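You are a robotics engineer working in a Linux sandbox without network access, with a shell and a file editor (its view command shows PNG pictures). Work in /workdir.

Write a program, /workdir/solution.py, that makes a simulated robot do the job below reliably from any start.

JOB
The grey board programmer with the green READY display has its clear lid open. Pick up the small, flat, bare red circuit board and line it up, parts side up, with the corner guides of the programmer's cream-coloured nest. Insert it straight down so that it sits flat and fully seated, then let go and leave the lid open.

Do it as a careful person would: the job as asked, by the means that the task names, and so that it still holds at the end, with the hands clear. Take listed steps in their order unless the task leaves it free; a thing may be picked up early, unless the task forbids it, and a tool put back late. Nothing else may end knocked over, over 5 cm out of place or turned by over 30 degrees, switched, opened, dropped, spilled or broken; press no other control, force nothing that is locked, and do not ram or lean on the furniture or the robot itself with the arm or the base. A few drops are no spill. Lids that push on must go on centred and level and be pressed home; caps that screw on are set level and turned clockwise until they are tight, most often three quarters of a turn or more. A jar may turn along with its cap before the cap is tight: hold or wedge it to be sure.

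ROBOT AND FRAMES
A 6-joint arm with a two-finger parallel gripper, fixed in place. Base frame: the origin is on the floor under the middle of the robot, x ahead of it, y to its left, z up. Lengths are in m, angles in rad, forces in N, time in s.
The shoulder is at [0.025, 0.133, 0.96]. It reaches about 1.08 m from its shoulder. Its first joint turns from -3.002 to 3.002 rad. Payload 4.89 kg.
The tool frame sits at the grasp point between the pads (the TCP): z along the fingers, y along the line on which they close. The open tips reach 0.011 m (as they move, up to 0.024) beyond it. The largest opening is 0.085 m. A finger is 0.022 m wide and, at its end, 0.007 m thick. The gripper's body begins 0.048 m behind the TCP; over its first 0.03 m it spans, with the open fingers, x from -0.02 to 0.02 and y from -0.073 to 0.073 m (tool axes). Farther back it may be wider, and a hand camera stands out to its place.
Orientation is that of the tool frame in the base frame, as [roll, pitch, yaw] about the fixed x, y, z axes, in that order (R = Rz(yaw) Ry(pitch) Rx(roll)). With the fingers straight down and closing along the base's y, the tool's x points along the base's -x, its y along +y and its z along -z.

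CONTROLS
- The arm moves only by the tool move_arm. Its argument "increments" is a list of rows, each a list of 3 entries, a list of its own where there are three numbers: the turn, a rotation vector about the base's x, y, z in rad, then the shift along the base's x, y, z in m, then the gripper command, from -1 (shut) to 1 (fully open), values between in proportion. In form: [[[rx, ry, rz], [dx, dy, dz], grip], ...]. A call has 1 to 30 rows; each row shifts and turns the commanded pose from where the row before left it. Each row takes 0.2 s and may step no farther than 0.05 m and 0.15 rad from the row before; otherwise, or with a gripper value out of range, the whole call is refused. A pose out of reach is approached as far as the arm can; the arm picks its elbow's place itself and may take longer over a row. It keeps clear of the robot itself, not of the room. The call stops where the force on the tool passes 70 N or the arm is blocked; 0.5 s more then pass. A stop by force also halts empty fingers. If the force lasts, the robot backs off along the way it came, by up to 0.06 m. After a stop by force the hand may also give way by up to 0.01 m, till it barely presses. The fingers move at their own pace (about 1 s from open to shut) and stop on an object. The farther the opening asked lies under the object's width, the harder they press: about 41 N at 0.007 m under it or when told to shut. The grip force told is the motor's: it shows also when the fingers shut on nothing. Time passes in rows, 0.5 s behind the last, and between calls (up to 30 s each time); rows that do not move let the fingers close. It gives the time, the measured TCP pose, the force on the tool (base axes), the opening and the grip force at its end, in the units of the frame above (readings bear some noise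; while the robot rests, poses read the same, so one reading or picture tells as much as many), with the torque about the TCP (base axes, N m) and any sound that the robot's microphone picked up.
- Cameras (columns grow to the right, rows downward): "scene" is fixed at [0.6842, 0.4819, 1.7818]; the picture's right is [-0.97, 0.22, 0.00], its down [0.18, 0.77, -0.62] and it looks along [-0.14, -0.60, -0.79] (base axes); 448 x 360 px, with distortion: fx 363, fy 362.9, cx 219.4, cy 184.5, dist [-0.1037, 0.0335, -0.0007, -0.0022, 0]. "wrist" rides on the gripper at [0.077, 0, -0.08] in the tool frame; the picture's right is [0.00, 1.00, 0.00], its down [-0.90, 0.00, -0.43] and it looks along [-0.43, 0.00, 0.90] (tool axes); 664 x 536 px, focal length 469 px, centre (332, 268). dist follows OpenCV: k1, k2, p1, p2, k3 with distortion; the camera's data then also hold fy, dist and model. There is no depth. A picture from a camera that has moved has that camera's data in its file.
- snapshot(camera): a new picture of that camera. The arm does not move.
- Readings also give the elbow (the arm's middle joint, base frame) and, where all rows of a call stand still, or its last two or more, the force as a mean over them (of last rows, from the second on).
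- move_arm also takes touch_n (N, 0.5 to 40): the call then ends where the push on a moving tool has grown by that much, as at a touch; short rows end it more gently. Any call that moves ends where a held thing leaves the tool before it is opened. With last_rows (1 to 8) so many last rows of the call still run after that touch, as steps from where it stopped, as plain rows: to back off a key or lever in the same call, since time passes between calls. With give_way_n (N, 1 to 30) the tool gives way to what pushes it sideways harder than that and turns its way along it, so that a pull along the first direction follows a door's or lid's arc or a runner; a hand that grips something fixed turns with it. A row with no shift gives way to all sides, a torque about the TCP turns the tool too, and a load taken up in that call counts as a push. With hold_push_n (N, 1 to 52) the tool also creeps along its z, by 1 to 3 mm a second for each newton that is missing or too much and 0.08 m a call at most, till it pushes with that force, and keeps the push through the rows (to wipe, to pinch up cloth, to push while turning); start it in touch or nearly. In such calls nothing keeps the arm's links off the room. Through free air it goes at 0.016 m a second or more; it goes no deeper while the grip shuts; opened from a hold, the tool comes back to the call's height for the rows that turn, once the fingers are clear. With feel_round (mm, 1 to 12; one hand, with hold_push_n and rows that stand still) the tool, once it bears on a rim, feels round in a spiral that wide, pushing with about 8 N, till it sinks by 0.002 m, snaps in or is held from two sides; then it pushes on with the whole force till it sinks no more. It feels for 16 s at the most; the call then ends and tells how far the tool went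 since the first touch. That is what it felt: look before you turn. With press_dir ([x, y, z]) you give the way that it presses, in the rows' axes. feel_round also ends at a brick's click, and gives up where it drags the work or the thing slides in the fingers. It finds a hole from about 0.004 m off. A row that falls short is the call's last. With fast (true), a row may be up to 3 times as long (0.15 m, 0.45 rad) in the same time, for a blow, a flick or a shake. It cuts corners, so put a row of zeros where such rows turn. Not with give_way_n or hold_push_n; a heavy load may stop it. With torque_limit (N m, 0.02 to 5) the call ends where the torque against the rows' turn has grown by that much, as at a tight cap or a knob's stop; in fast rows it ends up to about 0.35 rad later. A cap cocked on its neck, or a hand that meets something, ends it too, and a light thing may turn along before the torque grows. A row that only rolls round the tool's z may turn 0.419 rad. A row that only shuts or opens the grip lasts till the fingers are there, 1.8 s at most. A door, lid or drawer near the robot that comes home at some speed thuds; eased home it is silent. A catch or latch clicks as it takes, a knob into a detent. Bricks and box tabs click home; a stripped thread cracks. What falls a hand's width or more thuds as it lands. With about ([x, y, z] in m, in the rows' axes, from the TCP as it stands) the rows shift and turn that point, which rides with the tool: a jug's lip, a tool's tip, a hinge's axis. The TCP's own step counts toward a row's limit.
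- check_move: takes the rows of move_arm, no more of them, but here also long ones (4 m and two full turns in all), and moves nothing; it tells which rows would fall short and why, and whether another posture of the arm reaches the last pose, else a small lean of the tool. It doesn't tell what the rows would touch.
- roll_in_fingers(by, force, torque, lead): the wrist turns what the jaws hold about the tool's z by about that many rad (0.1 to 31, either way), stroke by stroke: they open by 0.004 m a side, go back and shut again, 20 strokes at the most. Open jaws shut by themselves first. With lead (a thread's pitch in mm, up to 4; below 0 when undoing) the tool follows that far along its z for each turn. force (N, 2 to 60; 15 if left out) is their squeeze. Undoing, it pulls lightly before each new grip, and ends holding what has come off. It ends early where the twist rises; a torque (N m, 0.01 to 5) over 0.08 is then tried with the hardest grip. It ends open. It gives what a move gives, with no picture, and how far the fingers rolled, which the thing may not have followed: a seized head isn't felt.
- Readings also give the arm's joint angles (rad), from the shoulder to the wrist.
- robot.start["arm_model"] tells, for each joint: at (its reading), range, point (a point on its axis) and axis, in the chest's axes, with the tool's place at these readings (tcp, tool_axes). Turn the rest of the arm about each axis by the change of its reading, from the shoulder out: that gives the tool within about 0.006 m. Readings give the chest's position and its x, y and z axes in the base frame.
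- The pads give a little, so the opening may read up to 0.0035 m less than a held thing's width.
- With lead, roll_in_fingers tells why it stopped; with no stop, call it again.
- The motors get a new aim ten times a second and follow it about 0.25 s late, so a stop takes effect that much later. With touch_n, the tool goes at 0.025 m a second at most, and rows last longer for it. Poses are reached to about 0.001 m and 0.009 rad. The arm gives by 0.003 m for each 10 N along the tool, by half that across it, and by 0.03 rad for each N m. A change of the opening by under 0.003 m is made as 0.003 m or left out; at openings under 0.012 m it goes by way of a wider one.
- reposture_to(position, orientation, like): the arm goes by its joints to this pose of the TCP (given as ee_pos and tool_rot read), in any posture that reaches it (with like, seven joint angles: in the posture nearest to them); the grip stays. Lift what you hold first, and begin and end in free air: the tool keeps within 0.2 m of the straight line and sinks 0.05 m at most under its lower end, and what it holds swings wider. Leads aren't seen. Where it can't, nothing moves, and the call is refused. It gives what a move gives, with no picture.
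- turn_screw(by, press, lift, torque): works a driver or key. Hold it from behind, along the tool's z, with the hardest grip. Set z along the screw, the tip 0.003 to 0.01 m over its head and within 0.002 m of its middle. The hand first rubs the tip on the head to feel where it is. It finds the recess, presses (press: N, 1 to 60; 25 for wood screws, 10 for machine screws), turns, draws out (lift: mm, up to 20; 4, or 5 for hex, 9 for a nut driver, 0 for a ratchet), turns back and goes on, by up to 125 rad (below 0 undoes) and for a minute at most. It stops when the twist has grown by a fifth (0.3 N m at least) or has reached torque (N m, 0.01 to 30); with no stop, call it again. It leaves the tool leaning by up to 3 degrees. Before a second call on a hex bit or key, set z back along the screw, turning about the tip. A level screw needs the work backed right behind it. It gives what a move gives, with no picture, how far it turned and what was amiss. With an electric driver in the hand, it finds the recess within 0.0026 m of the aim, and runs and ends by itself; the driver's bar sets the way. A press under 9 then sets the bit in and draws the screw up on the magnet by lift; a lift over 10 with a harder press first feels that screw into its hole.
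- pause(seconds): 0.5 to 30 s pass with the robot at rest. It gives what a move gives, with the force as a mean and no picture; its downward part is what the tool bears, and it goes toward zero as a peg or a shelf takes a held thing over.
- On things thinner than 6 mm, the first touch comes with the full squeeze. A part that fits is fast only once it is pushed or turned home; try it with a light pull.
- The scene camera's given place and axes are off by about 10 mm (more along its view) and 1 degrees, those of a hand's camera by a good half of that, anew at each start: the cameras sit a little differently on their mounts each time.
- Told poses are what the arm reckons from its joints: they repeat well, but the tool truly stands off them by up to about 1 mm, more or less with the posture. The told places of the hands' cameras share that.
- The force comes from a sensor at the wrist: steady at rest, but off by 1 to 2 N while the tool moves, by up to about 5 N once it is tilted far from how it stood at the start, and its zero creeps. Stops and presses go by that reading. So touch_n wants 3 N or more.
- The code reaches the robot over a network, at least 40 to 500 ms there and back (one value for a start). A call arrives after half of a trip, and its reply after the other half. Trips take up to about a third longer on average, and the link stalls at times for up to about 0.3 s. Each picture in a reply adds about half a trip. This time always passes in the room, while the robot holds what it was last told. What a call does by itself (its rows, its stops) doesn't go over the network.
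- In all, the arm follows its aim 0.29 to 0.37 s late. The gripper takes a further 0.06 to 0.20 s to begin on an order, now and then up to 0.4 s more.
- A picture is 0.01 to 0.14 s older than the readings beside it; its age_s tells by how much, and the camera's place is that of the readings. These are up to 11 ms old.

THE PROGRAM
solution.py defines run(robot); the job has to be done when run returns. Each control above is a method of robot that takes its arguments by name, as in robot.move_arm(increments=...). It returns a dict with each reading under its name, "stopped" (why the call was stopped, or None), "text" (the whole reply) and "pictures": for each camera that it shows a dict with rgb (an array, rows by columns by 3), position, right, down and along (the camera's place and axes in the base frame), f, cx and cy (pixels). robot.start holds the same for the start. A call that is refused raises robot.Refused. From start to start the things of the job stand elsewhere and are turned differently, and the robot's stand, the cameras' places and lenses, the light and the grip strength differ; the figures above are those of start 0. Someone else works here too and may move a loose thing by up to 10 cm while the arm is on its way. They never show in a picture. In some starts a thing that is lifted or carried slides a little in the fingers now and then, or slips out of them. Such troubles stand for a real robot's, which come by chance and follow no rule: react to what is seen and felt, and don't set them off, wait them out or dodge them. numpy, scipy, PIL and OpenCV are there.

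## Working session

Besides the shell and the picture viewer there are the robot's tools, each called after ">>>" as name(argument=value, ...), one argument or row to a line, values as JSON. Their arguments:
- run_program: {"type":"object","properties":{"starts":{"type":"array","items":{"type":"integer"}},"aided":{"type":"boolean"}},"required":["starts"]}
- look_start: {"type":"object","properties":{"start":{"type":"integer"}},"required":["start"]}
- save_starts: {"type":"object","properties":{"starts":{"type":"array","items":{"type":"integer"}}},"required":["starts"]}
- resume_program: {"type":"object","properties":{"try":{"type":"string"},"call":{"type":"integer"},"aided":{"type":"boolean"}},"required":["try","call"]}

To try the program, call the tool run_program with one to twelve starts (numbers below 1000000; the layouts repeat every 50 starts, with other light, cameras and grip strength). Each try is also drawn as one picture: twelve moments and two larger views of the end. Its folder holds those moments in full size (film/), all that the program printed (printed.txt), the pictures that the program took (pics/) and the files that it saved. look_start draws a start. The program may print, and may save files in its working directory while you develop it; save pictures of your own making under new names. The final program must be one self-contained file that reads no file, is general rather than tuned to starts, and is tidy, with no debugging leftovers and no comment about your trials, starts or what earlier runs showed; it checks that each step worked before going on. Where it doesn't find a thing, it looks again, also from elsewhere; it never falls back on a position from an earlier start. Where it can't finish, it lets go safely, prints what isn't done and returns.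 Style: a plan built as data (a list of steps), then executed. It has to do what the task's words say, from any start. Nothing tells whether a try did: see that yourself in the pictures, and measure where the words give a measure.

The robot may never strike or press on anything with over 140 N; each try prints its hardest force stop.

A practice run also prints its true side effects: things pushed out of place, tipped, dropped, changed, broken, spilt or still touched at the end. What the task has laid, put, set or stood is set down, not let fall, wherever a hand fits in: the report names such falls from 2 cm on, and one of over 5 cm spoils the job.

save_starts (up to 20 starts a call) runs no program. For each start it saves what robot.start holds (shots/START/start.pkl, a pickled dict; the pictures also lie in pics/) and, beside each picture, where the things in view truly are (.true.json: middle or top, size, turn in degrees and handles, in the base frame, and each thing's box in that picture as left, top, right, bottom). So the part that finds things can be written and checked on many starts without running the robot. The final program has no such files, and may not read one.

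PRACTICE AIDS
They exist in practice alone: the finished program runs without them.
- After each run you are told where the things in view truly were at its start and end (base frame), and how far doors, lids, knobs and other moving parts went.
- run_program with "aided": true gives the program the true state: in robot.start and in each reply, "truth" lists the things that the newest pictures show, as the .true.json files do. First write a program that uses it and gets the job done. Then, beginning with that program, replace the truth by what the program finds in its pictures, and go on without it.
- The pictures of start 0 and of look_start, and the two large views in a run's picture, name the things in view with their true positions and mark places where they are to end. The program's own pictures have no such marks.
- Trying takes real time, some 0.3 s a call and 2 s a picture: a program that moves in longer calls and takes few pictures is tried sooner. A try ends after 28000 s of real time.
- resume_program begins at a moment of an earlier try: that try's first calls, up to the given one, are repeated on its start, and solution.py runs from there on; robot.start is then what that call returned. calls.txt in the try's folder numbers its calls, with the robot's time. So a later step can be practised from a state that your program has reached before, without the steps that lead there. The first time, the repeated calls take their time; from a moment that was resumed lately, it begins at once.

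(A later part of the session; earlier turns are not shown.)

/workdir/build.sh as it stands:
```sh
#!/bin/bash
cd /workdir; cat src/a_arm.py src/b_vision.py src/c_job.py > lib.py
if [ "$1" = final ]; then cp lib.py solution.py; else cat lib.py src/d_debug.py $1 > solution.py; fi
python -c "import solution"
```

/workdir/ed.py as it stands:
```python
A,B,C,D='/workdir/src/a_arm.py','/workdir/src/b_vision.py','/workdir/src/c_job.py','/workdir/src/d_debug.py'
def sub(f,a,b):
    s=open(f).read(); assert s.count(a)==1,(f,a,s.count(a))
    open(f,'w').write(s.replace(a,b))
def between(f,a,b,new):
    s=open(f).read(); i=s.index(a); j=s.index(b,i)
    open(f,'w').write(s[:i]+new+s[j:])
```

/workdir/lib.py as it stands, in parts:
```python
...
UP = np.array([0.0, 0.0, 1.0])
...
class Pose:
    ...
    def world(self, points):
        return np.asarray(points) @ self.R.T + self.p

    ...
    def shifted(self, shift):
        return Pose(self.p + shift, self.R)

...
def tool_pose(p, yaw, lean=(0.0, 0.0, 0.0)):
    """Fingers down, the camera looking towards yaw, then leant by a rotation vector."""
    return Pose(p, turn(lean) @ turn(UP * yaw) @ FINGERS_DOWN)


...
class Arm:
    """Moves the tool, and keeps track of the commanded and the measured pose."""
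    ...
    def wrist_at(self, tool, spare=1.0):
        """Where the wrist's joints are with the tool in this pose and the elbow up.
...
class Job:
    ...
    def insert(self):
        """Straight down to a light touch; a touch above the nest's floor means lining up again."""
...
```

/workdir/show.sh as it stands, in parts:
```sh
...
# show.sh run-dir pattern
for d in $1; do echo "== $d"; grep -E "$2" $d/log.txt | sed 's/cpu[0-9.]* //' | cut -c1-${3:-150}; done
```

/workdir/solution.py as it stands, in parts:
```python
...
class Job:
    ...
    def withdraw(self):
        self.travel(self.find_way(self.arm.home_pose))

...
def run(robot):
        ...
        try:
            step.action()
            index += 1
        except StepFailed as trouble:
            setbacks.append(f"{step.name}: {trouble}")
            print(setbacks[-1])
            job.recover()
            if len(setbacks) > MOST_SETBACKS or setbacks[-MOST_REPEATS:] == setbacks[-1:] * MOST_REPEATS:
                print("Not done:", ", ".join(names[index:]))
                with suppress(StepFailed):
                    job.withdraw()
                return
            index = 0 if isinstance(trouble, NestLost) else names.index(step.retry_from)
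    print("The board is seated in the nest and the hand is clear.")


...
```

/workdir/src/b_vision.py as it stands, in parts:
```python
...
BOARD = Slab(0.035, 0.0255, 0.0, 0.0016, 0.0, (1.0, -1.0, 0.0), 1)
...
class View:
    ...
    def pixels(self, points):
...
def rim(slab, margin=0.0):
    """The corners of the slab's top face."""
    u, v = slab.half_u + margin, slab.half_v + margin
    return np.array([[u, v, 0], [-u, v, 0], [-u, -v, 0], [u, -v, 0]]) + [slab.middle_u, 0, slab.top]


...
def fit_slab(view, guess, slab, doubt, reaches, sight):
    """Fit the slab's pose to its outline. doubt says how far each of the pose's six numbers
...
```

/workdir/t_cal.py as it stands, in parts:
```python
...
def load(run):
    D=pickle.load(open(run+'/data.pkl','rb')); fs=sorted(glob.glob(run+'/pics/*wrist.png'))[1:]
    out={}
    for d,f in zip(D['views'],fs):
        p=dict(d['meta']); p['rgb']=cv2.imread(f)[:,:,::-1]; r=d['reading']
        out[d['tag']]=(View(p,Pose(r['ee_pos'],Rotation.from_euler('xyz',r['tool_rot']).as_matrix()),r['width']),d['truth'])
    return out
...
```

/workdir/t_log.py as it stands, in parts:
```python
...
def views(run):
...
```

>>> run_program(
  starts=[224,225,226,227,228,229,230,231,232,233,234,235],
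)

```text
start 224: the program ran to its end; ended at 110 s after 90 calls; force stops 0; side effects: none; picture: runs/039_start224/film.png
truly, at the start (base frame, m): circuit board middle [1.007, -0.009, 0.906], turned 48.0 degrees; programmer's nest top [0.697, -0.45, 0.942], turned -90.0 degrees; display lens middle [0.68, -0.23, 0.904], turned -90.0 degrees; probe lead plug middle [0.72, 0.021, 0.905], turned 76.0 degrees; four-pin plug middle [0.817, -0.149, 0.905], turned 20.0 degrees; programmer lid middle [0.77, -0.45, 1.008], turned to 105.0 degrees (shut 0.0, open 105.0); board programmer middle [0.685, -0.45, 0.927], turned -90.0 degrees; white probe lead middle [0.746, 0.035, 0.905]; white pressure sensor middle [0.853, -0.099, 0.922], turned 0.0 degrees; four-core sensor lead middle [0.868, -0.145, 0.908]; machined brass turbine body middle [0.876, -0.068, 0.921], turned 0.0 degrees
truly, at the end (base frame, m): circuit board middle [0.697, -0.45, 0.945], turned -90.0 degrees; programmer's nest top [0.697, -0.45, 0.942], turned -90.0 degrees; display lens middle [0.68, -0.23, 0.904], turned -90.0 degrees; probe lead plug middle [0.72, 0.021, 0.905], turned 76.0 degrees; four-pin plug middle [0.817, -0.149, 0.905], turned 20.0 degrees; programmer lid middle [0.77, -0.45, 1.008], turned to 105.0 degrees (shut 0.0, open 105.0); board programmer middle [0.685, -0.45, 0.927], turned -90.0 degrees; white probe lead middle [0.746, 0.035, 0.905]; white pressure sensor middle [0.853, -0.099, 0.922], turned 0.0 degrees; four-core sensor lead middle [0.868, -0.145, 0.908]; machined brass turbine body middle [0.876, -0.068, 0.921], turned 0.0 degrees
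truly, parts that move: programmer lid turns from 0 (shut) to 105 (open) degrees: 105 at the start, 105 to 105 on the way, 105 at the end; hand pump plunger slides from 0 (shut) to 35 (open) mm: -0 at the start, -0 to -0 on the way, -0 at the end; red vent tap turns from 0 (shut) to 90 (open) degrees: 90 at the start, 90 to 90 on the way, 90 at the end; flash button slides from 0 (shut) to 2 (open) mm: -0 at the start, -0 to -0 on the way, -0 at the end; ribbed union nut turns from 0 (shut) to 360 (open) degrees: 0 at the start, 0 to 0 on the way, 0 at the end; grey union nut turns from 0 (shut) to 360 (open) degrees: 0 at the start, 0 to 0 on the way, 0 at the end; meter power button slides from 0 (shut) to 1 (open) mm: -0 at the start, -0 to -0 on the way, -0 at the end; board test button slides from 0 (shut) to 0 (open) mm: -0 at the start, -0 to -0 on the way, -0 at the end
check the grip: this grip doesn't fit the nest, so the board is laid down for a new one
empty the hand: the board left the fingers
The board is seated in the nest and the hand is clear.

start 225: the program ran to its end; ended at 75 s after 66 calls; force stops 0; side effects: none; picture: runs/039_start225/film.png
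truly, at the start (base frame, m): circuit board middle [0.937, 0.031, 0.906], turned 37.0 degrees; programmer's nest top [0.747, -0.2, 0.942], turned -90.0 degrees; flash button middle [0.677, -0.243, 0.943], slid to -0.0 (shut 0.0, open 0.002); hand pump plunger middle [0.766, -0.36, 1.022], slid to -0.0 (shut 0.0, open 0.035); board programmer middle [0.735, -0.2, 0.927], turned -90.0 degrees; programmer lid middle [0.82, -0.2, 1.008], turned to 105.0 degrees (shut 0.0, open 105.0); red vent tap middle [0.722, -0.442, 0.953], turned to 90.0 degrees (shut 0.0, open 90.0); air proof tester middle [0.73, -0.4, 0.942], turned -90.0 degrees; brass port plug middle [0.766, -0.434, 0.96], turned -90.0 degrees; display lens middle [0.73, 0.02, 0.904], turned -90.0 degrees
truly, at the end (base frame, m): circuit board middle [0.747, -0.2, 0.945], turned -90.0 degrees; programmer's nest top [0.747, -0.2, 0.942], turned -90.0 degrees; flash button middle [0.677, -0.243, 0.943], slid to -0.0 (shut 0.0, open 0.002); hand pump plunger middle [0.766, -0.36, 1.022], slid to -0.0 (shut 0.0, open 0.035); board programmer middle [0.735, -0.2, 0.927], turned -90.0 degrees; programmer lid middle [0.82, -0.2, 1.008], turned to 105.0 degrees (shut 0.0, open 105.0); red vent tap middle [0.722, -0.442, 0.953], turned to 90.0 degrees (shut 0.0, open 90.0); air proof tester middle [0.73, -0.4, 0.942], turned -90.0 degrees; brass port plug middle [0.766, -0.434, 0.96], turned -90.0 degrees; display lens middle [0.73, 0.02, 0.904], turned -90.0 degrees
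truly, parts that move: flash button slides from 0 (shut) to 2 (open) mm: -0 at the start, -0 to -0 on the way, -0 at the end; hand pump plunger slides from 0 (shut) to 35 (open) mm: -0 at the start, -0 to -0 on the way, -0 at the end; programmer lid turns from 0 (shut) to 105 (open) degrees: 105 at the start, 105 to 105 on the way, 105 at the end; red vent tap turns from 0 (shut) to 90 (open) degrees: 90 at the start, 90 to 90 on the way, 90 at the end; ribbed union nut turns from 0 (shut) to 360 (open) degrees: 0 at the start, 0 to 0 on the way, 0 at the end; board test button slides from 0 (shut) to 0 (open) mm: -0 at the start, -0 to -0 on the way, -0 at the end
The board is seated in the nest and the hand is clear.

start 226: the program ran to its end; ended at 85 s after 66 calls; force stops 0; side effects: none; picture: runs/039_start226/film.png
truly, at the start (base frame, m): circuit board middle [0.798, 0.159, 0.906], turned 144.0 degrees; programmer's nest top [0.797, -0.2, 0.942], turned -90.0 degrees
truly, at the end (base frame, m): circuit board middle [0.797, -0.2, 0.945], turned -90.0 degrees; programmer's nest top [0.797, -0.2, 0.942], turned -90.0 degrees
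truly, parts that move: programmer lid turns from 0 (shut) to 105 (open) degrees: 105 at the start, 105 to 105 on the way, 105 at the end; flash button slides from 0 (shut) to 2 (open) mm: -0 at the start, -0 to -0 on the way, -0 at the end; hand pump plunger slides from 0 (shut) to 35 (open) mm: -0 at the start, -0 to -0 on the way, -0 at the end; red vent tap turns from 0 (shut) to 90 (open) degrees: 90 at the start, 90 to 90 on the way, 90 at the end; ribbed union nut turns from 0 (shut) to 360 (open) degrees: -0 at the start, -0 to -0 on the way, -0 at the end; board test button slides from 0 (shut) to 0 (open) mm: -0 at the start, -0 to -0 on the way, -0 at the end
The board is seated in the nest and the hand is clear.

start 227: the program ran to its end; ended at 257 s after 74 calls; force stops 0; side effects: none; picture: runs/039_start227/film.png
truly, at the start (base frame, m): circuit board middle [1.086, 0.022, 0.906], turned 174.0 degrees; programmer's nest top [0.847, -0.2, 0.942], turned -90.0 degrees
truly, at the end (base frame, m): circuit board middle [1.169, -0.01, 0.906], turned 178.0 degrees; programmer's nest top [0.847, -0.2, 0.942], turned -90.0 degrees
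truly, parts that move: programmer lid turns from 0 (shut) to 105 (open) degrees: 105 at the start, 105 to 105 on the way, 105 at the end; flash button slides from 0 (shut) to 2 (open) mm: -0 at the start, -0 to -0 on the way, -0 at the end; hand pump plunger slides from 0 (shut) to 35 (open) mm: -0 at the start, -0 to -0 on the way, -0 at the end; red vent tap turns from 0 (shut) to 90 (open) degrees: 90 at the start, 90 to 90 on the way, 90 at the end; ribbed union nut turns from 0 (shut) to 360 (open) degrees: -0 at the start, -0 to -0 on the way, -0 at the end; grey union nut turns from 0 (shut) to 360 (open) degrees: 0 at the start, 0 to 0 on the way, 0 at the end; board test button slides from 0 (shut) to 0 (open) mm: -0 at the start, -0 to -0 on the way, -0 at the end
pinch the board: the arm can't reach its aim
pinch the board: the board isn't where it was
pinch the board: the fingers can't get at the board
pinch the board: the fingers can't get at the board
pinch the board: the fingers can't get at the board
pinch the board: the fingers can't get at the board
pinch the board: the fingers can't get at the board
pinch the board: the fingers can't get at the board
pinch the board: the fingers can't get at the board
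pinch the board: the fingers can't get at the board
pinch the board: the fingers can't get at the board
pinch the board: the fingers can't get at the board
Not done: pinch the board, check the grip, carry the board to the programmer, carry it over the nest, line it up with the guides, insert it, let go, check that it is seated, withdraw the hand

start 228: the program ran to its end; ended at 144 s after 95 calls; force stops 0; side effects: none; picture: runs/039_start228/film.png
truly, at the start (base frame, m): circuit board middle [0.728, 0.109, 0.906], turned 84.0 degrees; programmer's nest top [0.747, -0.25, 0.942], turned -90.0 degrees
truly, at the end (base frame, m): circuit board middle [0.747, -0.25, 0.945], turned -90.0 degrees; programmer's nest top [0.747, -0.25, 0.942], turned -90.0 degrees
truly, parts that move: programmer lid turns from 0 (shut) to 105 (open) degrees: 105 at the start, 105 to 105 on the way, 105 at the end; flash button slides from 0 (shut) to 2 (open) mm: -0 at the start, -0 to -0 on the way, -0 at the end; hand pump plunger slides from 0 (shut) to 35 (open) mm: -0 at the start, -0 to -0 on the way, -0 at the end; red vent tap turns from 0 (shut) to 90 (open) degrees: 90 at the start, 90 to 90 on the way, 90 at the end; ribbed union nut turns from 0 (shut) to 360 (open) degrees: 0 at the start, 0 to 0 on the way, 0 at the end; meter power button slides from 0 (shut) to 1 (open) mm: -0 at the start, -0 to -0 on the way, -0 at the end; board test button slides from 0 (shut) to 0 (open) mm: -0 at the start, -0 to -0 on the way, -0 at the end; grey union nut turns from 0 (shut) to 360 (open) degrees: 0 at the start, 0 to 0 on the way, 0 at the end
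check the grip: this grip doesn't fit the nest, so the board is laid down for a new one
The board is seated in the nest and the hand is clear.

start 229: the program ran to its end; ended at 108 s after 82 calls; force stops 0; side effects: none; picture: runs/039_start229/film.png
truly, at the start (base frame, m): circuit board middle [1.004, -0.04, 0.906], turned 153.0 degrees; programmer's nest top [0.797, -0.25, 0.942], turned -90.0 degrees; flash button middle [0.727, -0.293, 0.943], slid to -0.0 (shut 0.0, open 0.002); board programmer middle [0.785, -0.25, 0.927], turned -90.0 degrees; display lens middle [0.78, -0.03, 0.904], turned -90.0 degrees; programmer lid middle [0.87, -0.25, 1.008], turned to 105.0 degrees (shut 0.0, open 105.0); hand pump plunger middle [0.816, -0.41, 1.022], slid to -0.0 (shut 0.0, open 0.035)
truly, at the end (base frame, m): circuit board middle [0.797, -0.25, 0.945], turned -90.0 degrees; programmer's nest top [0.797, -0.25, 0.942], turned -90.0 degrees; board programmer middle [0.785, -0.25, 0.927], turned -90.0 degrees; display lens middle [0.78, -0.03, 0.904], turned -90.0 degrees; programmer lid middle [0.87, -0.25, 1.008], turned to 105.0 degrees (shut 0.0, open 105.0); hand pump plunger middle [0.816, -0.41, 1.022], slid to -0.0 (shut 0.0, open 0.035)
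truly, parts that move: flash button slides from 0 (shut) to 2 (open) mm: -0 at the start, -0 to -0 on the way, -0 at the end; programmer lid turns from 0 (shut) to 105 (open) degrees: 105 at the start, 105 to 105 on the way, 105 at the end; hand pump plunger slides from 0 (shut) to 35 (open) mm: -0 at the start, -0 to -0 on the way, -0 at the end; red vent tap turns from 0 (shut) to 90 (open) degrees: 90 at the start, 90 to 90 on the way, 90 at the end; ribbed union nut turns from 0 (shut) to 360 (open) degrees: -0 at the start, -0 to -0 on the way, -0 at the end; board test button slides from 0 (shut) to 0 (open) mm: -0 at the start, -0 to -0 on the way, -0 at the end
pinch the board: the board isn't where it was
The board is seated in the nest and the hand is clear.

start 230: the program ran to its end; ended at 199 s after 112 calls; force stops 0; side effects: none; picture: runs/039_start230/film.png
truly, at the start (base frame, m): circuit board middle [1.091, 0.108, 0.906], turned -142.0 degrees; programmer's nest top [0.797, -0.3, 0.942], turned -90.0 degrees
truly, at the end (base frame, m): circuit board middle [0.797, -0.3, 0.945], turned -90.0 degrees; programmer's nest top [0.797, -0.3, 0.942], turned -90.0 degrees
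truly, parts that move: programmer lid turns from 0 (shut) to 105 (open) degrees: 105 at the start, 105 to 105 on the way, 105 at the end; hand pump plunger slides from 0 (shut) to 35 (open) mm: -0 at the start, -0 to -0 on the way, -0 at the end; flash button slides from 0 (shut) to 2 (open) mm: -0 at the start, -0 to -0 on the way, -0 at the end; red vent tap turns from 0 (shut) to 90 (open) degrees: 90 at the start, 90 to 90 on the way, 90 at the end; ribbed union nut turns from 0 (shut) to 360 (open) degrees: -0 at the start, -0 to -0 on the way, -0 at the end; grey union nut turns from 0 (shut) to 360 (open) degrees: 0 at the start, 0 to 0 on the way, 0 at the end; meter power button slides from 0 (shut) to 1 (open) mm: -0 at the start, -0 to -0 on the way, -0 at the end; board test button slides from 0 (shut) to 0 (open) mm: -0 at the start, -0 to -0 on the way, -0 at the end
check the grip: this grip doesn't fit the nest, so the board is laid down for a new one
empty the hand: the board left the fingers
carry the board to the programmer: stopped in row 7: the held thing left the tool
The board is seated in the nest and the hand is clear.

start 231: the program ran to its end; ended at 152 s after 106 calls; force stops 0; side effects: none; picture: runs/039_start231/film.png
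truly, at the start (base frame, m): circuit board middle [0.981, -0.181, 0.906], turned -146.0 degrees; programmer's nest top [0.697, -0.55, 0.942], turned -90.0 degrees; probe lead plug middle [0.72, -0.079, 0.905], turned 76.0 degrees; white probe lead middle [0.745, -0.065, 0.905]; brass check valve middle [0.755, 0.1, 0.925], turned 96.0 degrees; meter power button middle [0.807, 0.018, 0.93], slid to -0.0 (shut 0.0, open 0.001); printed meter cover middle [0.715, 0.173, 0.928], turned 2.0 degrees; display lens middle [0.68, -0.33, 0.904], turned -90.0 degrees; flow meter middle [0.838, 0.067, 0.932], turned 61.0 degrees; brass pressure sensor middle [0.87, -0.048, 0.915], turned -2.0 degrees; white pressure sensor middle [0.853, -0.199, 0.922], turned 0.0 degrees; four-pin plug middle [0.817, -0.248, 0.905], turned 20.0 degrees; machined brass turbine body middle [0.876, -0.168, 0.921], turned 0.0 degrees; grey sensor manifold middle [0.889, -0.023, 0.918], turned -2.0 degrees; black sensor lead middle [0.889, -0.1, 0.91]; white temperature probe middle [0.903, -0.06, 0.914], turned -2.0 degrees
truly, at the end (base frame, m): circuit board middle [0.697, -0.55, 0.945], turned -90.0 degrees; programmer's nest top [0.697, -0.55, 0.942], turned -90.0 degrees; probe lead plug middle [0.72, -0.079, 0.905], turned 76.0 degrees; white probe lead middle [0.745, -0.065, 0.905]; brass check valve middle [0.755, 0.1, 0.925], turned 96.0 degrees; meter power button middle [0.807, 0.018, 0.93], slid to -0.0 (shut 0.0, open 0.001); printed meter cover middle [0.715, 0.173, 0.928], turned 2.0 degrees; display lens middle [0.68, -0.33, 0.904], turned -90.0 degrees; flow meter middle [0.838, 0.067, 0.932], turned 61.0 degrees; brass pressure sensor middle [0.87, -0.048, 0.915],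 turned -2.0 degrees; white pressure sensor middle [0.853, -0.199, 0.922], turned 0.0 degrees; four-pin plug middle [0.817, -0.248, 0.905], turned 20.0 degrees; machined brass turbine body middle [0.876, -0.168, 0.921], turned 0.0 degrees; grey sensor manifold middle [0.889, -0.023, 0.918], turned -2.0 degrees; black sensor lead middle [0.889, -0.1, 0.91]
truly, parts that move: meter power button slides from 0 (shut) to 1 (open) mm: -0 at the start, -0 to -0 on the way, -0 at the end; programmer lid turns from 0 (shut) to 105 (open) degrees: 105 at the start, 105 to 105 on the way, 105 at the end; hand pump plunger slides from 0 (shut) to 35 (open) mm: -0 at the start, -0 to -0 on the way, -0 at the end; red vent tap turns from 0 (shut) to 90 (open) degrees: 90 at the start, 90 to 90 on the way, 90 at the end; flash button slides from 0 (shut) to 2 (open) mm: -0 at the start, -0 to -0 on the way, -0 at the end; ribbed union nut turns from 0 (shut) to 360 (open) degrees: 0 at the start, 0 to 0 on the way, 0 at the end; grey union nut turns from 0 (shut) to 360 (open) degrees: 0 at the start, 0 to 0 on the way, 0 at the end; board test button slides from 0 (shut) to 0 (open) mm: -0 at the start, -0 to -0 on the way, -0 at the end
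pinch the board: the board isn't where it was
check the grip: this grip doesn't fit the nest, so the board is laid down for a new one
The board is seated in the nest and the hand is clear.

start 232: the program ran to its end; ended at 229 s after 185 calls; force stops 0; side effects: none; picture: runs/039_start232/film.png
truly, at the start (base frame, m): circuit board middle [0.714, 0.1, 0.906], turned 84.0 degrees; programmer's nest top [0.797, -0.25, 0.942], turned -90.0 degrees; flash button middle [0.727, -0.293, 0.943], slid to -0.0 (shut 0.0, open 0.002); hand pump plunger middle [0.816, -0.41, 1.022], slid to -0.0 (shut 0.0, open 0.035); board programmer middle [0.785, -0.25, 0.927], turned -90.0 degrees; red vent tap middle [0.772, -0.492, 0.953], turned to 90.0 degrees (shut 0.0, open 90.0); air proof tester middle [0.78, -0.45, 0.942], turned -90.0 degrees; programmer lid middle [0.87, -0.25, 1.008], turned to 105.0 degrees (shut 0.0, open 105.0); brass port plug middle [0.816, -0.484, 0.96], turned -90.0 degrees
truly, at the end (base frame, m): circuit board middle [0.797, -0.25, 0.945], turned -90.0 degrees; programmer's nest top [0.797, -0.25, 0.942], turned -90.0 degrees; flash button middle [0.727, -0.293, 0.943], slid to -0.0 (shut 0.0, open 0.002); hand pump plunger middle [0.816, -0.41, 1.022], slid to -0.0 (shut 0.0, open 0.035); board programmer middle [0.785, -0.25, 0.927], turned -90.0 degrees; red vent tap middle [0.772, -0.492, 0.953], turned to 90.0 degrees (shut 0.0, open 90.0); air proof tester middle [0.78, -0.45, 0.942], turned -90.0 degrees; programmer lid middle [0.87, -0.25, 1.008], turned to 105.0 degrees (shut 0.0, open 105.0); brass port plug middle [0.816, -0.484, 0.96], turned -90.0 degrees
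truly, parts that move: flash button slides from 0 (shut) to 2 (open) mm: -0 at the start, -0 to -0 on the way, -0 at the end; hand pump plunger slides from 0 (shut) to 35 (open) mm: -0 at the start, -0 to -0 on the way, -0 at the end; red vent tap turns from 0 (shut) to 90 (open) degrees: 90 at the start, 90 to 90 on the way, 90 at the end; programmer lid turns from 0 (shut) to 105 (open) degrees: 105 at the start, 105 to 105 on the way, 105 at the end; ribbed union nut turns from 0 (shut) to 360 (open) degrees: -0 at the start, -0 to -0 on the way, -0 at the end; board test button slides from 0 (shut) to 0 (open) mm: -0 at the start, -0 to -0 on the way, -0 at the end
check the grip: this grip doesn't fit the nest, so the board is laid down for a new one
carry the board to the programmer: stopped in row 10: the held thing left the tool
check the grip: this grip doesn't fit the nest, so the board is laid down for a new one
carry the board to the programmer: stopped in row 6: the held thing left the tool
check the grip: this grip doesn't fit the nest, so the board is laid down for a new one
The board is seated in the nest and the hand is clear.

start 233: the program ran to its end; ended at 78 s after 67 calls; force stops 0; side effects: none; picture: runs/039_start233/film.png
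truly, at the start (base frame, m): circuit board middle [0.915, -0.017, 0.906], turned -134.0 degrees; programmer's nest top [0.797, -0.25, 0.942], turned -90.0 degrees
truly, at the end (base frame, m): circuit board middle [0.797, -0.25, 0.945], turned -90.0 degrees; programmer's nest top [0.797, -0.25, 0.942], turned -90.0 degrees
truly, parts that move: programmer lid turns from 0 (shut) to 105 (open) degrees: 105 at the start, 105 to 105 on the way, 105 at the end; flash button slides from 0 (shut) to 2 (open) mm: -0 at the start, -0 to -0 on the way, -0 at the end; hand pump plunger slides from 0 (shut) to 35 (open) mm: -0 at the start, -0 to -0 on the way, -0 at the end; red vent tap turns from 0 (shut) to 90 (open) degrees: 90 at the start, 90 to 90 on the way, 90 at the end; ribbed union nut turns from 0 (shut) to 360 (open) degrees: -0 at the start, -0 to -0 on the way, -0 at the end; board test button slides from 0 (shut) to 0 (open) mm: -0 at the start, -0 to -0 on the way, -0 at the end
The board is seated in the nest and the hand is clear.

start 234: the program ran to its end; ended at 128 s after 94 calls; force stops 0; side effects: none; picture: runs/039_start234/film.png
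truly, at the start (base frame, m): circuit board middle [1.042, 0.046, 0.906], turned -93.0 degrees; programmer's nest top [0.797, -0.25, 0.942], turned -90.0 degrees
truly, at the end (base frame, m): circuit board middle [0.797, -0.25, 0.945], turned -90.0 degrees; programmer's nest top [0.797, -0.25, 0.942], turned -90.0 degrees
truly, parts that move: programmer lid turns from 0 (shut) to 105 (open) degrees: 105 at the start, 105 to 105 on the way, 105 at the end; hand pump plunger slides from 0 (shut) to 35 (open) mm: -0 at the start, -0 to -0 on the way, -0 at the end; red vent tap turns from 0 (shut) to 90 (open) degrees: 90 at the start, 90 to 90 on the way, 90 at the end; flash button slides from 0 (shut) to 2 (open) mm: -0 at the start, -0 to -0 on the way, -0 at the end; ribbed union nut turns from 0 (shut) to 360 (open) degrees: -0 at the start, -0 to -0 on the way, -0 at the end; board test button slides from 0 (shut) to 0 (open) mm: -0 at the start, -0 to -0 on the way, -0 at the end
check the grip: this grip doesn't fit the nest, so the board is laid down for a new one
The board is seated in the nest and the hand is clear.

start 235: the program ran to its end; ended at 143 s after 111 calls; force stops 0; side effects: none; picture: runs/039_start235/film.png
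truly, at the start (base frame, m): circuit board middle [0.96, -0.007, 0.906], turned 86.0 degrees; programmer's nest top [0.747, -0.25, 0.942], turned -90.0 degrees
truly, at the end (base frame, m): circuit board middle [0.747, -0.25, 0.945], turned -90.0 degrees; programmer's nest top [0.747, -0.25, 0.942], turned -90.0 degrees
truly, parts that move: programmer lid turns from 0 (shut) to 105 (open) degrees: 105 at the start, 105 to 105 on the way, 105 at the end; flash button slides from 0 (shut) to 2 (open) mm: -0 at the start, -0 to -0 on the way, -0 at the end; hand pump plunger slides from 0 (shut) to 35 (open) mm: -0 at the start, -0 to -0 on the way, -0 at the end; red vent tap turns from 0 (shut) to 90 (open) degrees: 90 at the start, 90 to 90 on the way, 90 at the end; ribbed union nut turns from 0 (shut) to 360 (open) degrees: 0 at the start, 0 to 0 on the way, 0 at the end; grey union nut turns from 0 (shut) to 360 (open) degrees: -0 at the start, -0 to -0 on the way, -0 at the end; board test button slides from 0 (shut) to 0 (open) mm: -0 at the start, -0 to -0 on the way, -0 at the end
check the grip: this grip doesn't fit the nest, so the board is laid down for a new one
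pinch the board: the board isn't where it was
The board is seated in the nest and the hand is clear.
```

```bash
cd /workdir && head -40 runs/039_start227/log.txt | sed 's/cpu[0-9.]* //' | cut -c1-190; head -50 runs/039_start227/calls.txt | tail -32 | cut -c1-170
```

```text
   pic 0
5s find_nest 
   pic 1
   pic 2
   pic 3
   pic 4
   pic 5
   pic 6
25s measure_nest [ 848.2 -200.1  941.4] r[ -0.   -0.  -90.3] mount [  2.9  -0.1 -12.5] [-0.5 -0.   0.2]
   pic 7
   pic 8
30s find_board up [-222.9  240.6  -38.7] r[  2.4   2.9 -95.9] nest [ 848.2 -200.1] 
30s choose_pinch q/slide/lean (1, 0, 0.56, 0) way 3
   pic 9
   SHORT move_arm out of reach, approached as far as the arm can: row 1 (row 1: joint 3 at its end (1 is at the shoulder); short by 0.003 m and 0.03
39s follow_board FAILED the arm can't reach its aim | tool [1084.3   20.6  981.3] w 0.0583
39s pinch_board FAILED the arm can't reach its aim | tool [1084.3   20.6  981.3] w 0.0583
39s let_go 
   pic 10
44s find_board up [-223.   240.9  -39. ] r[  2.6   2.5 -96.2] nest [ 848.2 -200.1] 
44s choose_pinch q/slide/lean (1, -16, 0.56, 0) way 3
   pic 11
54s follow_board [1087.    22.1  904.5] yaw 174.1 tilt 1.1 
   feel [  2.5  -0.2 -44.9] touched False went [  1.8  -0.3 -44.7] z 0.9389
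   pic 12
57s follow_board FAILED the board isn't where it was | tool [1073.8   22.8  938.9] w 0.0583
57s pinch_board FAILED the board isn't where it was | tool [1073.8   22.8  938.9] w 0.0583
59s let_go 
   pic 13
   pic 14
62s find_board up [-191.3  318.5  -35.8] r[ -1.    0.1 -91.5] nest [ 848.2 -200.1] 
62s choose_pinch FAILED the fingers can't get at the board | tool [1041.9   -8.4 1039.7] w 0.0583
62s pinch_board FAILED the fingers can't get at the board | tool [1041.9   -8.4 1039.7] w 0.0583
62s let_go 
   pic 15
62s find_board up [-191.5  318.6  -35.8] r[ -0.7  -0.2 -91.5] nest [ 848.2 -200.1] 
62s choose_pinch FAILED the fingers can't get at the board | tool [1041.9   -8.4 1039.7] w 0.0583
62s pinch_board FAILED the fingers can't get at the board | tool [1041.9   -8.4 1039.7] w 0.0583
62s let_go 
   pic 16
19 20.4 s move_arm
20 21.6 s move_arm
21 21.7 s snapshot
22 21.9 s check_move
23 23.0 s move_arm
24 24.8 s move_arm
25 24.8 s snapshot
26 25.2 s check_move
27 27.2 s move_arm
28 27.3 s snapshot
29 27.5 s check_move
30 29.1 s move_arm
31 30.2 s move_arm
32 30.3 s snapshot
33 36.1 s check_move
34 37.5 s move_arm
35 37.5 s snapshot
36 38.8 s move_arm
37 39.3 s check_move
38 42.0 s move_arm
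39 43.9 s move_arm
40 44.0 s snapshot
41 50.4 s check_move
42 51.8 s move_arm
43 52.9 s move_arm
44 53.0 s snapshot
45 54.0 s move_arm
46 57.2 s move_arm
47 57.2 s snapshot
48 58.9 s move_arm
49 59.0 s check_move
50 60.4 s move_arm
```

View /workdir/runs/039_start227/film.png

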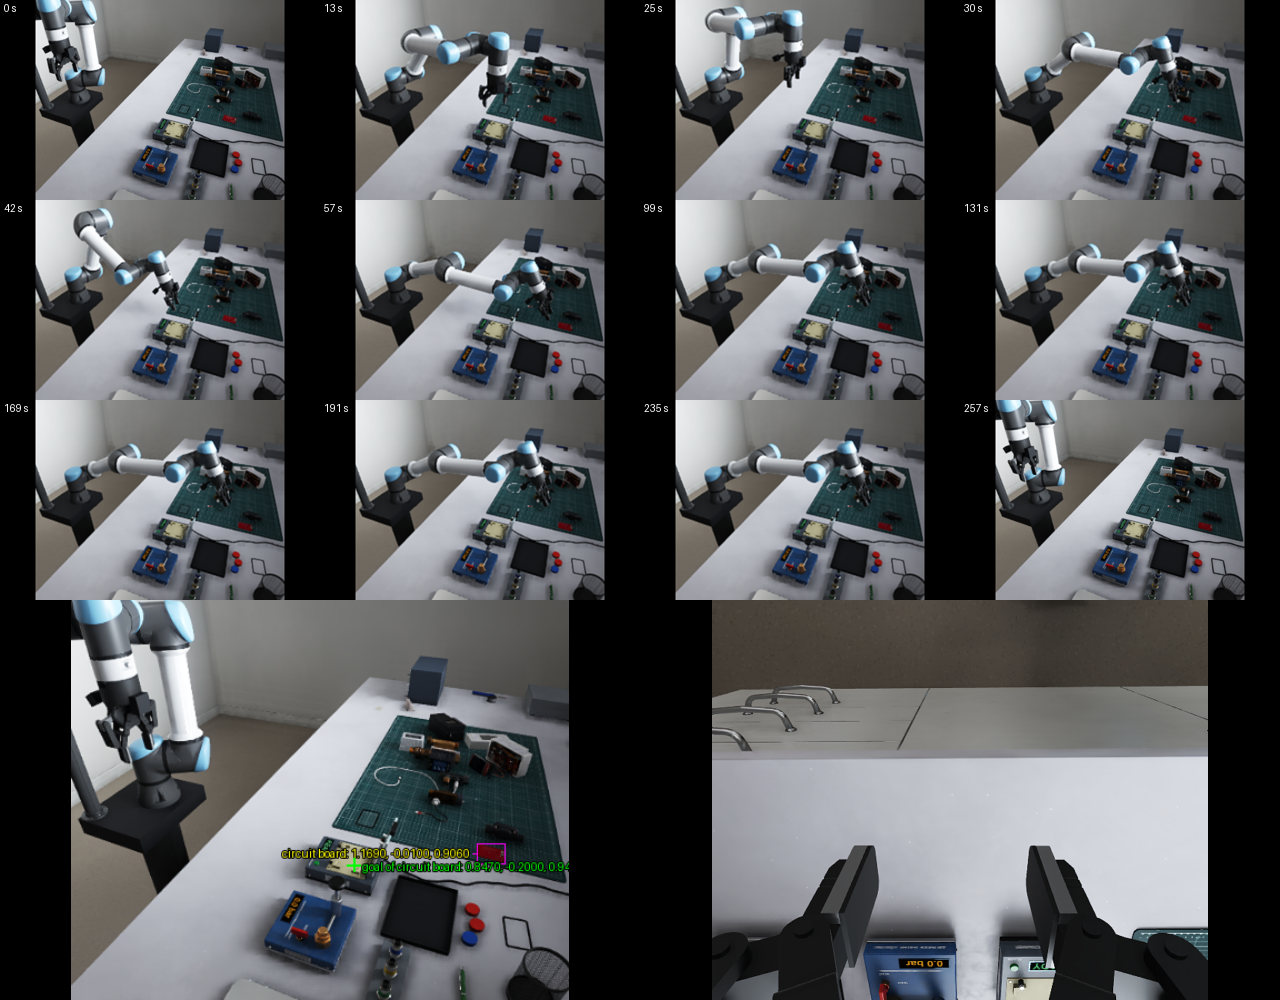

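```bash
cd /workdir && cat > t_reach.py <<'EOF'
import pickle, numpy as np, glob
from lib import *
f=sorted(glob.glob('shots/*/start.pkl'))[0]
class R: start=pickle.load(open(f,'rb')); Refused=Exception
a=Arm(R); print(f,a.points[0])
a.MARGIN=np.array([.02,.02,.02,.02,.02,.02])
for lean in np.arange(0.4,1.35,0.1):
    best=None
    for r in np.arange(0.95,1.2,0.002):
        tip=a.points[0]*[1,1,0]+[r,0,0.904]
        t=tool_pose(tip,0,np.cross([1,0,0],UP)*lean)
        t=t.shifted(-t.R[:,2]*0.022)
        w=a.wrist_at(t)
        if w is not None: best=(round(r,3),np.round(w[:,2]-0.9,3))
    print(round(lean,1),best)
EOF
python t_reach.py; ls runs/038_start217/pics | grep wrist.png | sed -n 19,21p
```

```text
shots/0/start.pkl [ 5.99e-02 -1.12e-04  9.60e-01]
0.4 (np.float64(1.006), array([0.208, 0.208]))
0.5 (np.float64(1.03), array([0.188, 0.188]))
0.6 (np.float64(1.05), array([0.166, 0.166]))
0.7 (np.float64(1.068), array([0.142, 0.142]))
0.8 (np.float64(1.084), array([0.117, 0.117]))
0.9 (np.float64(1.094), array([0.09, 0.09]))
1.0 (np.float64(1.102), array([0.063, 0.063]))
1.1 (np.float64(1.106), array([0.035, 0.035]))
1.2 (np.float64(1.106), array([0.007, 0.007]))
1.3 (np.float64(1.104), array([-0.022, -0.022]))
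093_wrist.png
097_wrist.png
103_wrist.png
```

View /workdir/runs/038_start217/pics/097_wrist.png

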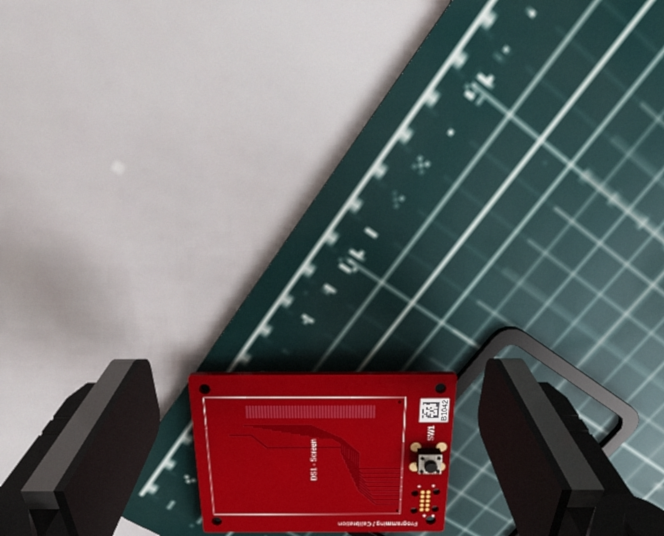

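```bash
cd /workdir && cat t_log.py | head -30; cat t_hold.py | head -30; sed -n 92,104p runs/038_start217/calls.txt
```

```text
import pickle,glob,sys
import lib
from lib import *
np.set_printoptions(suppress=True,linewidth=200,precision=1)
def views(run):
    D=pickle.load(open(run+'/views.pkl','rb')); fs=sorted(glob.glob(run+'/pics/*wrist.png'))[1:]
    log=open(run+'/log.txt').read().split('\n')
    for i,(d,f) in enumerate(zip(D,fs)):
        def make(d=d,f=f):
            R=d['told'][1]
            v=View(dict(rgb=cv2.imread(f)[:,:,::-1],right=R[:,0],down=R[:,1],along=R[:,2],position=d['told'][0],f=d['focal'][0],fy=d['focal'][1],cx=d['centre'][0]+.5,cy=d['centre'][1]+.5,dist=d['dist']),Pose(*d['tool']),d['opening'])
            return v.mounted(d['mount'])
        P=lambda k: d[k] and Pose(*d[k])
        yield dict(i=i,f=f,make=make,nest=P('nest'),held=P('held'),board=P('board'),next=log[d['line']+1] if d['line']+1<len(log) else '',t=d['t'])
def ps(P): return f"{np.round(P.p*1e3,1)} r{np.round(np.degrees(turn_vector(P.R)),1)}"
from t_log import *
runs=glob.glob('runs/012_*')+glob.glob('runs/013_*')
for colour in ((1,-1,0),(.7,-1,0)):
    lib.BOARD=lib.BOARD._replace(colour=colour); groups=[]; fails=0
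    for run in runs:
        g=[]
        for e in views(run):
            if e['held'] is None or apart(e['held'],NEST_PINCH.tool.inverse())[1]>.06:
                if len(g)>1: groups.append(np.array(g))
                g=[]; continue
            v=e['make'](); b=fit_board(v,[v.tool@e['held']],np.ones(v.rgb.shape[:2],np.uint8))
            if b is None: fails+=1; continue
            h=NEST_PINCH.tool@v.tool.inverse()@b.pose; g.append(np.r_[h.p*1e3,np.degrees(turn_vector(h.R))])
    dev=np.vstack([g[1:]-g[0] for g in groups])
    print(colour,fails,len(dev),'mean',np.round(dev.mean(0)*100),'sd',np.round(dev.std(0)*100),'max',np.round(abs(dev).max(0)*100),'first',np.round(np.mean([g[0] for g in groups],0)*100))
92 113.8 s move_arm
93 115.6 s move_arm
94 117.5 s move_arm
95 117.6 s check_move
96 118.9 s move_arm
97 120.2 s move_arm
98 121.1 s move_arm
99 121.2 s snapshot
100 121.9 s check_move
101 122.8 s move_arm
102 124.0 s move_arm
103 125.3 s move_arm
104 125.3 s snapshot
```

```bash
cd /workdir && cat > /tmp/t.py <<'EOF'
import sys; sys.path.insert(0,'/workdir')
from t_log import *
for e in views('runs/038_start217'):
    if e['i']==19:
        v=e['make'](); exp=v.tool@e['held']; print(e['f'])
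        sight=np.ones(v.rgb.shape[:2],np.uint8)
        print(fit_slab(v,exp,BOARD,[0.01]*3+[0.15]*3,(12,6,3,2),sight)[1:])
        im=cv2.imread(e['f']); cv2.polylines(im,[v.pixels(exp.world(rim(BOARD))).astype(np.int32)],True,(0,255,255),1)
        cv2.imwrite('/workdir/pics/h217.png',im[280:])
EOF
python /tmp/t.py
```

```text
runs/038_start217/pics/103_wrist.png
(np.float64(0.6349206349206349), array([ 0,  0, 23, 17]))
```

View /workdir/pics/h217.png

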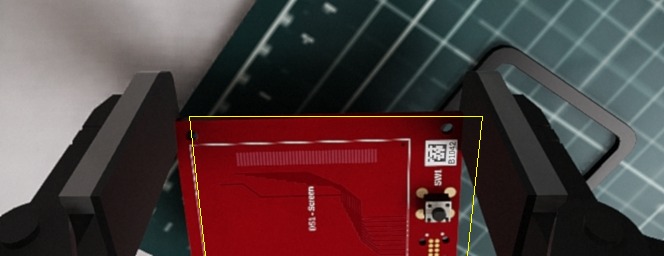

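```bash
cd /workdir && python - <<'EOF'
from ed import *
sub(C,'''                print("Not done:", ", ".join(names[index:]))
                with suppress(StepFailed):
                    job.withdraw()
                return
''','''                undone = names[index:]
                with suppress(StepFailed):
                    job.withdraw()
                    undone.remove("withdraw the hand")
                print("Not done:", ", ".join(undone))
                return
''')
EOF
./build.sh final && cp solution.py final_v3.py && rm -rf src_v3 && cp -r src src_v3 && wc -l solution.py && awk 'length>110{print FNR": "length}' solution.py; grep -nE "open\(|pickle|truth|imwrite|_log|start [0-9]|trial|TODO|debug" solution.py; tail -48 solution.py
python - <<'EOF'
import ast,re
s=open('/workdir/solution.py').read(); t=ast.parse(s)
names=[n.name for n in ast.walk(t) if isinstance(n,(ast.FunctionDef,ast.ClassDef))]
names+=[x.id for n in t.body if isinstance(n,ast.Assign) for x in n.targets if isinstance(x,ast.Name)]
names+=[a.asname or a.name for n in t.body if isinstance(n,(ast.Import,ast.ImportFrom)) for a in n.names]
print('unused:',[n for n in set(names) if len(re.findall(r'\b'+n+r'\b',s))<2])
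EOF
```

```text
1217 solution.py
            holding = self.held is not None and self.arm.reading["width"] > self.pinch.span - SQUEEZE / 2
            try:
                return put_down() if holding else self.let_go()
            except StepFailed as trouble:
                print(f"empty the hand: {trouble}")


Step = namedtuple("Step", "name action retry_from")
MOST_SETBACKS = 40
MOST_REPEATS = 10


def run(robot):
    job = Job(robot)
    plan = [
        Step("find the nest", job.find_nest, "find the nest"),
        Step("measure the nest", job.measure_nest, "find the nest"),
        Step("find the board", job.find_board, "find the board"),
        Step("pinch the board", job.pinch_board, "find the board"),
        Step("check the grip", job.check_grip_fits, "find the board"),
        Step("carry the board to the programmer", job.carry_beside_nest, "find the board"),
        Step("carry it over the nest", job.carry_to_nest, "find the board"),
        Step("line it up with the guides", job.line_up, "find the board"),
        Step("insert it", job.insert, "find the board"),
        Step("let go", job.let_go, "find the board"),
        Step("check that it is seated", job.check_seated, "find the board"),
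        Step("withdraw the hand", job.withdraw, "withdraw the hand"),
    ]
    names = [step.name for step in plan]
    index, setbacks = 0, []
    while index < len(plan):
        step = plan[index]
        try:
            step.action()
            index += 1
        except StepFailed as trouble:
            setbacks.append(f"{step.name}: {trouble}")
            print(setbacks[-1])
            job.recover()
            if len(setbacks) > MOST_SETBACKS or setbacks[-MOST_REPEATS:] == setbacks[-1:] * MOST_REPEATS:
                undone = names[index:]
                with suppress(StepFailed):
                    job.withdraw()
                    undone.remove("withdraw the hand")
                print("Not done:", ", ".join(undone))
                return
            index = 0 if isinstance(trouble, NestLost) else names.index(step.retry_from)
    print("The board is seated in the nest and the hand is clear.")
unused: ['run', '__matmul__']
```

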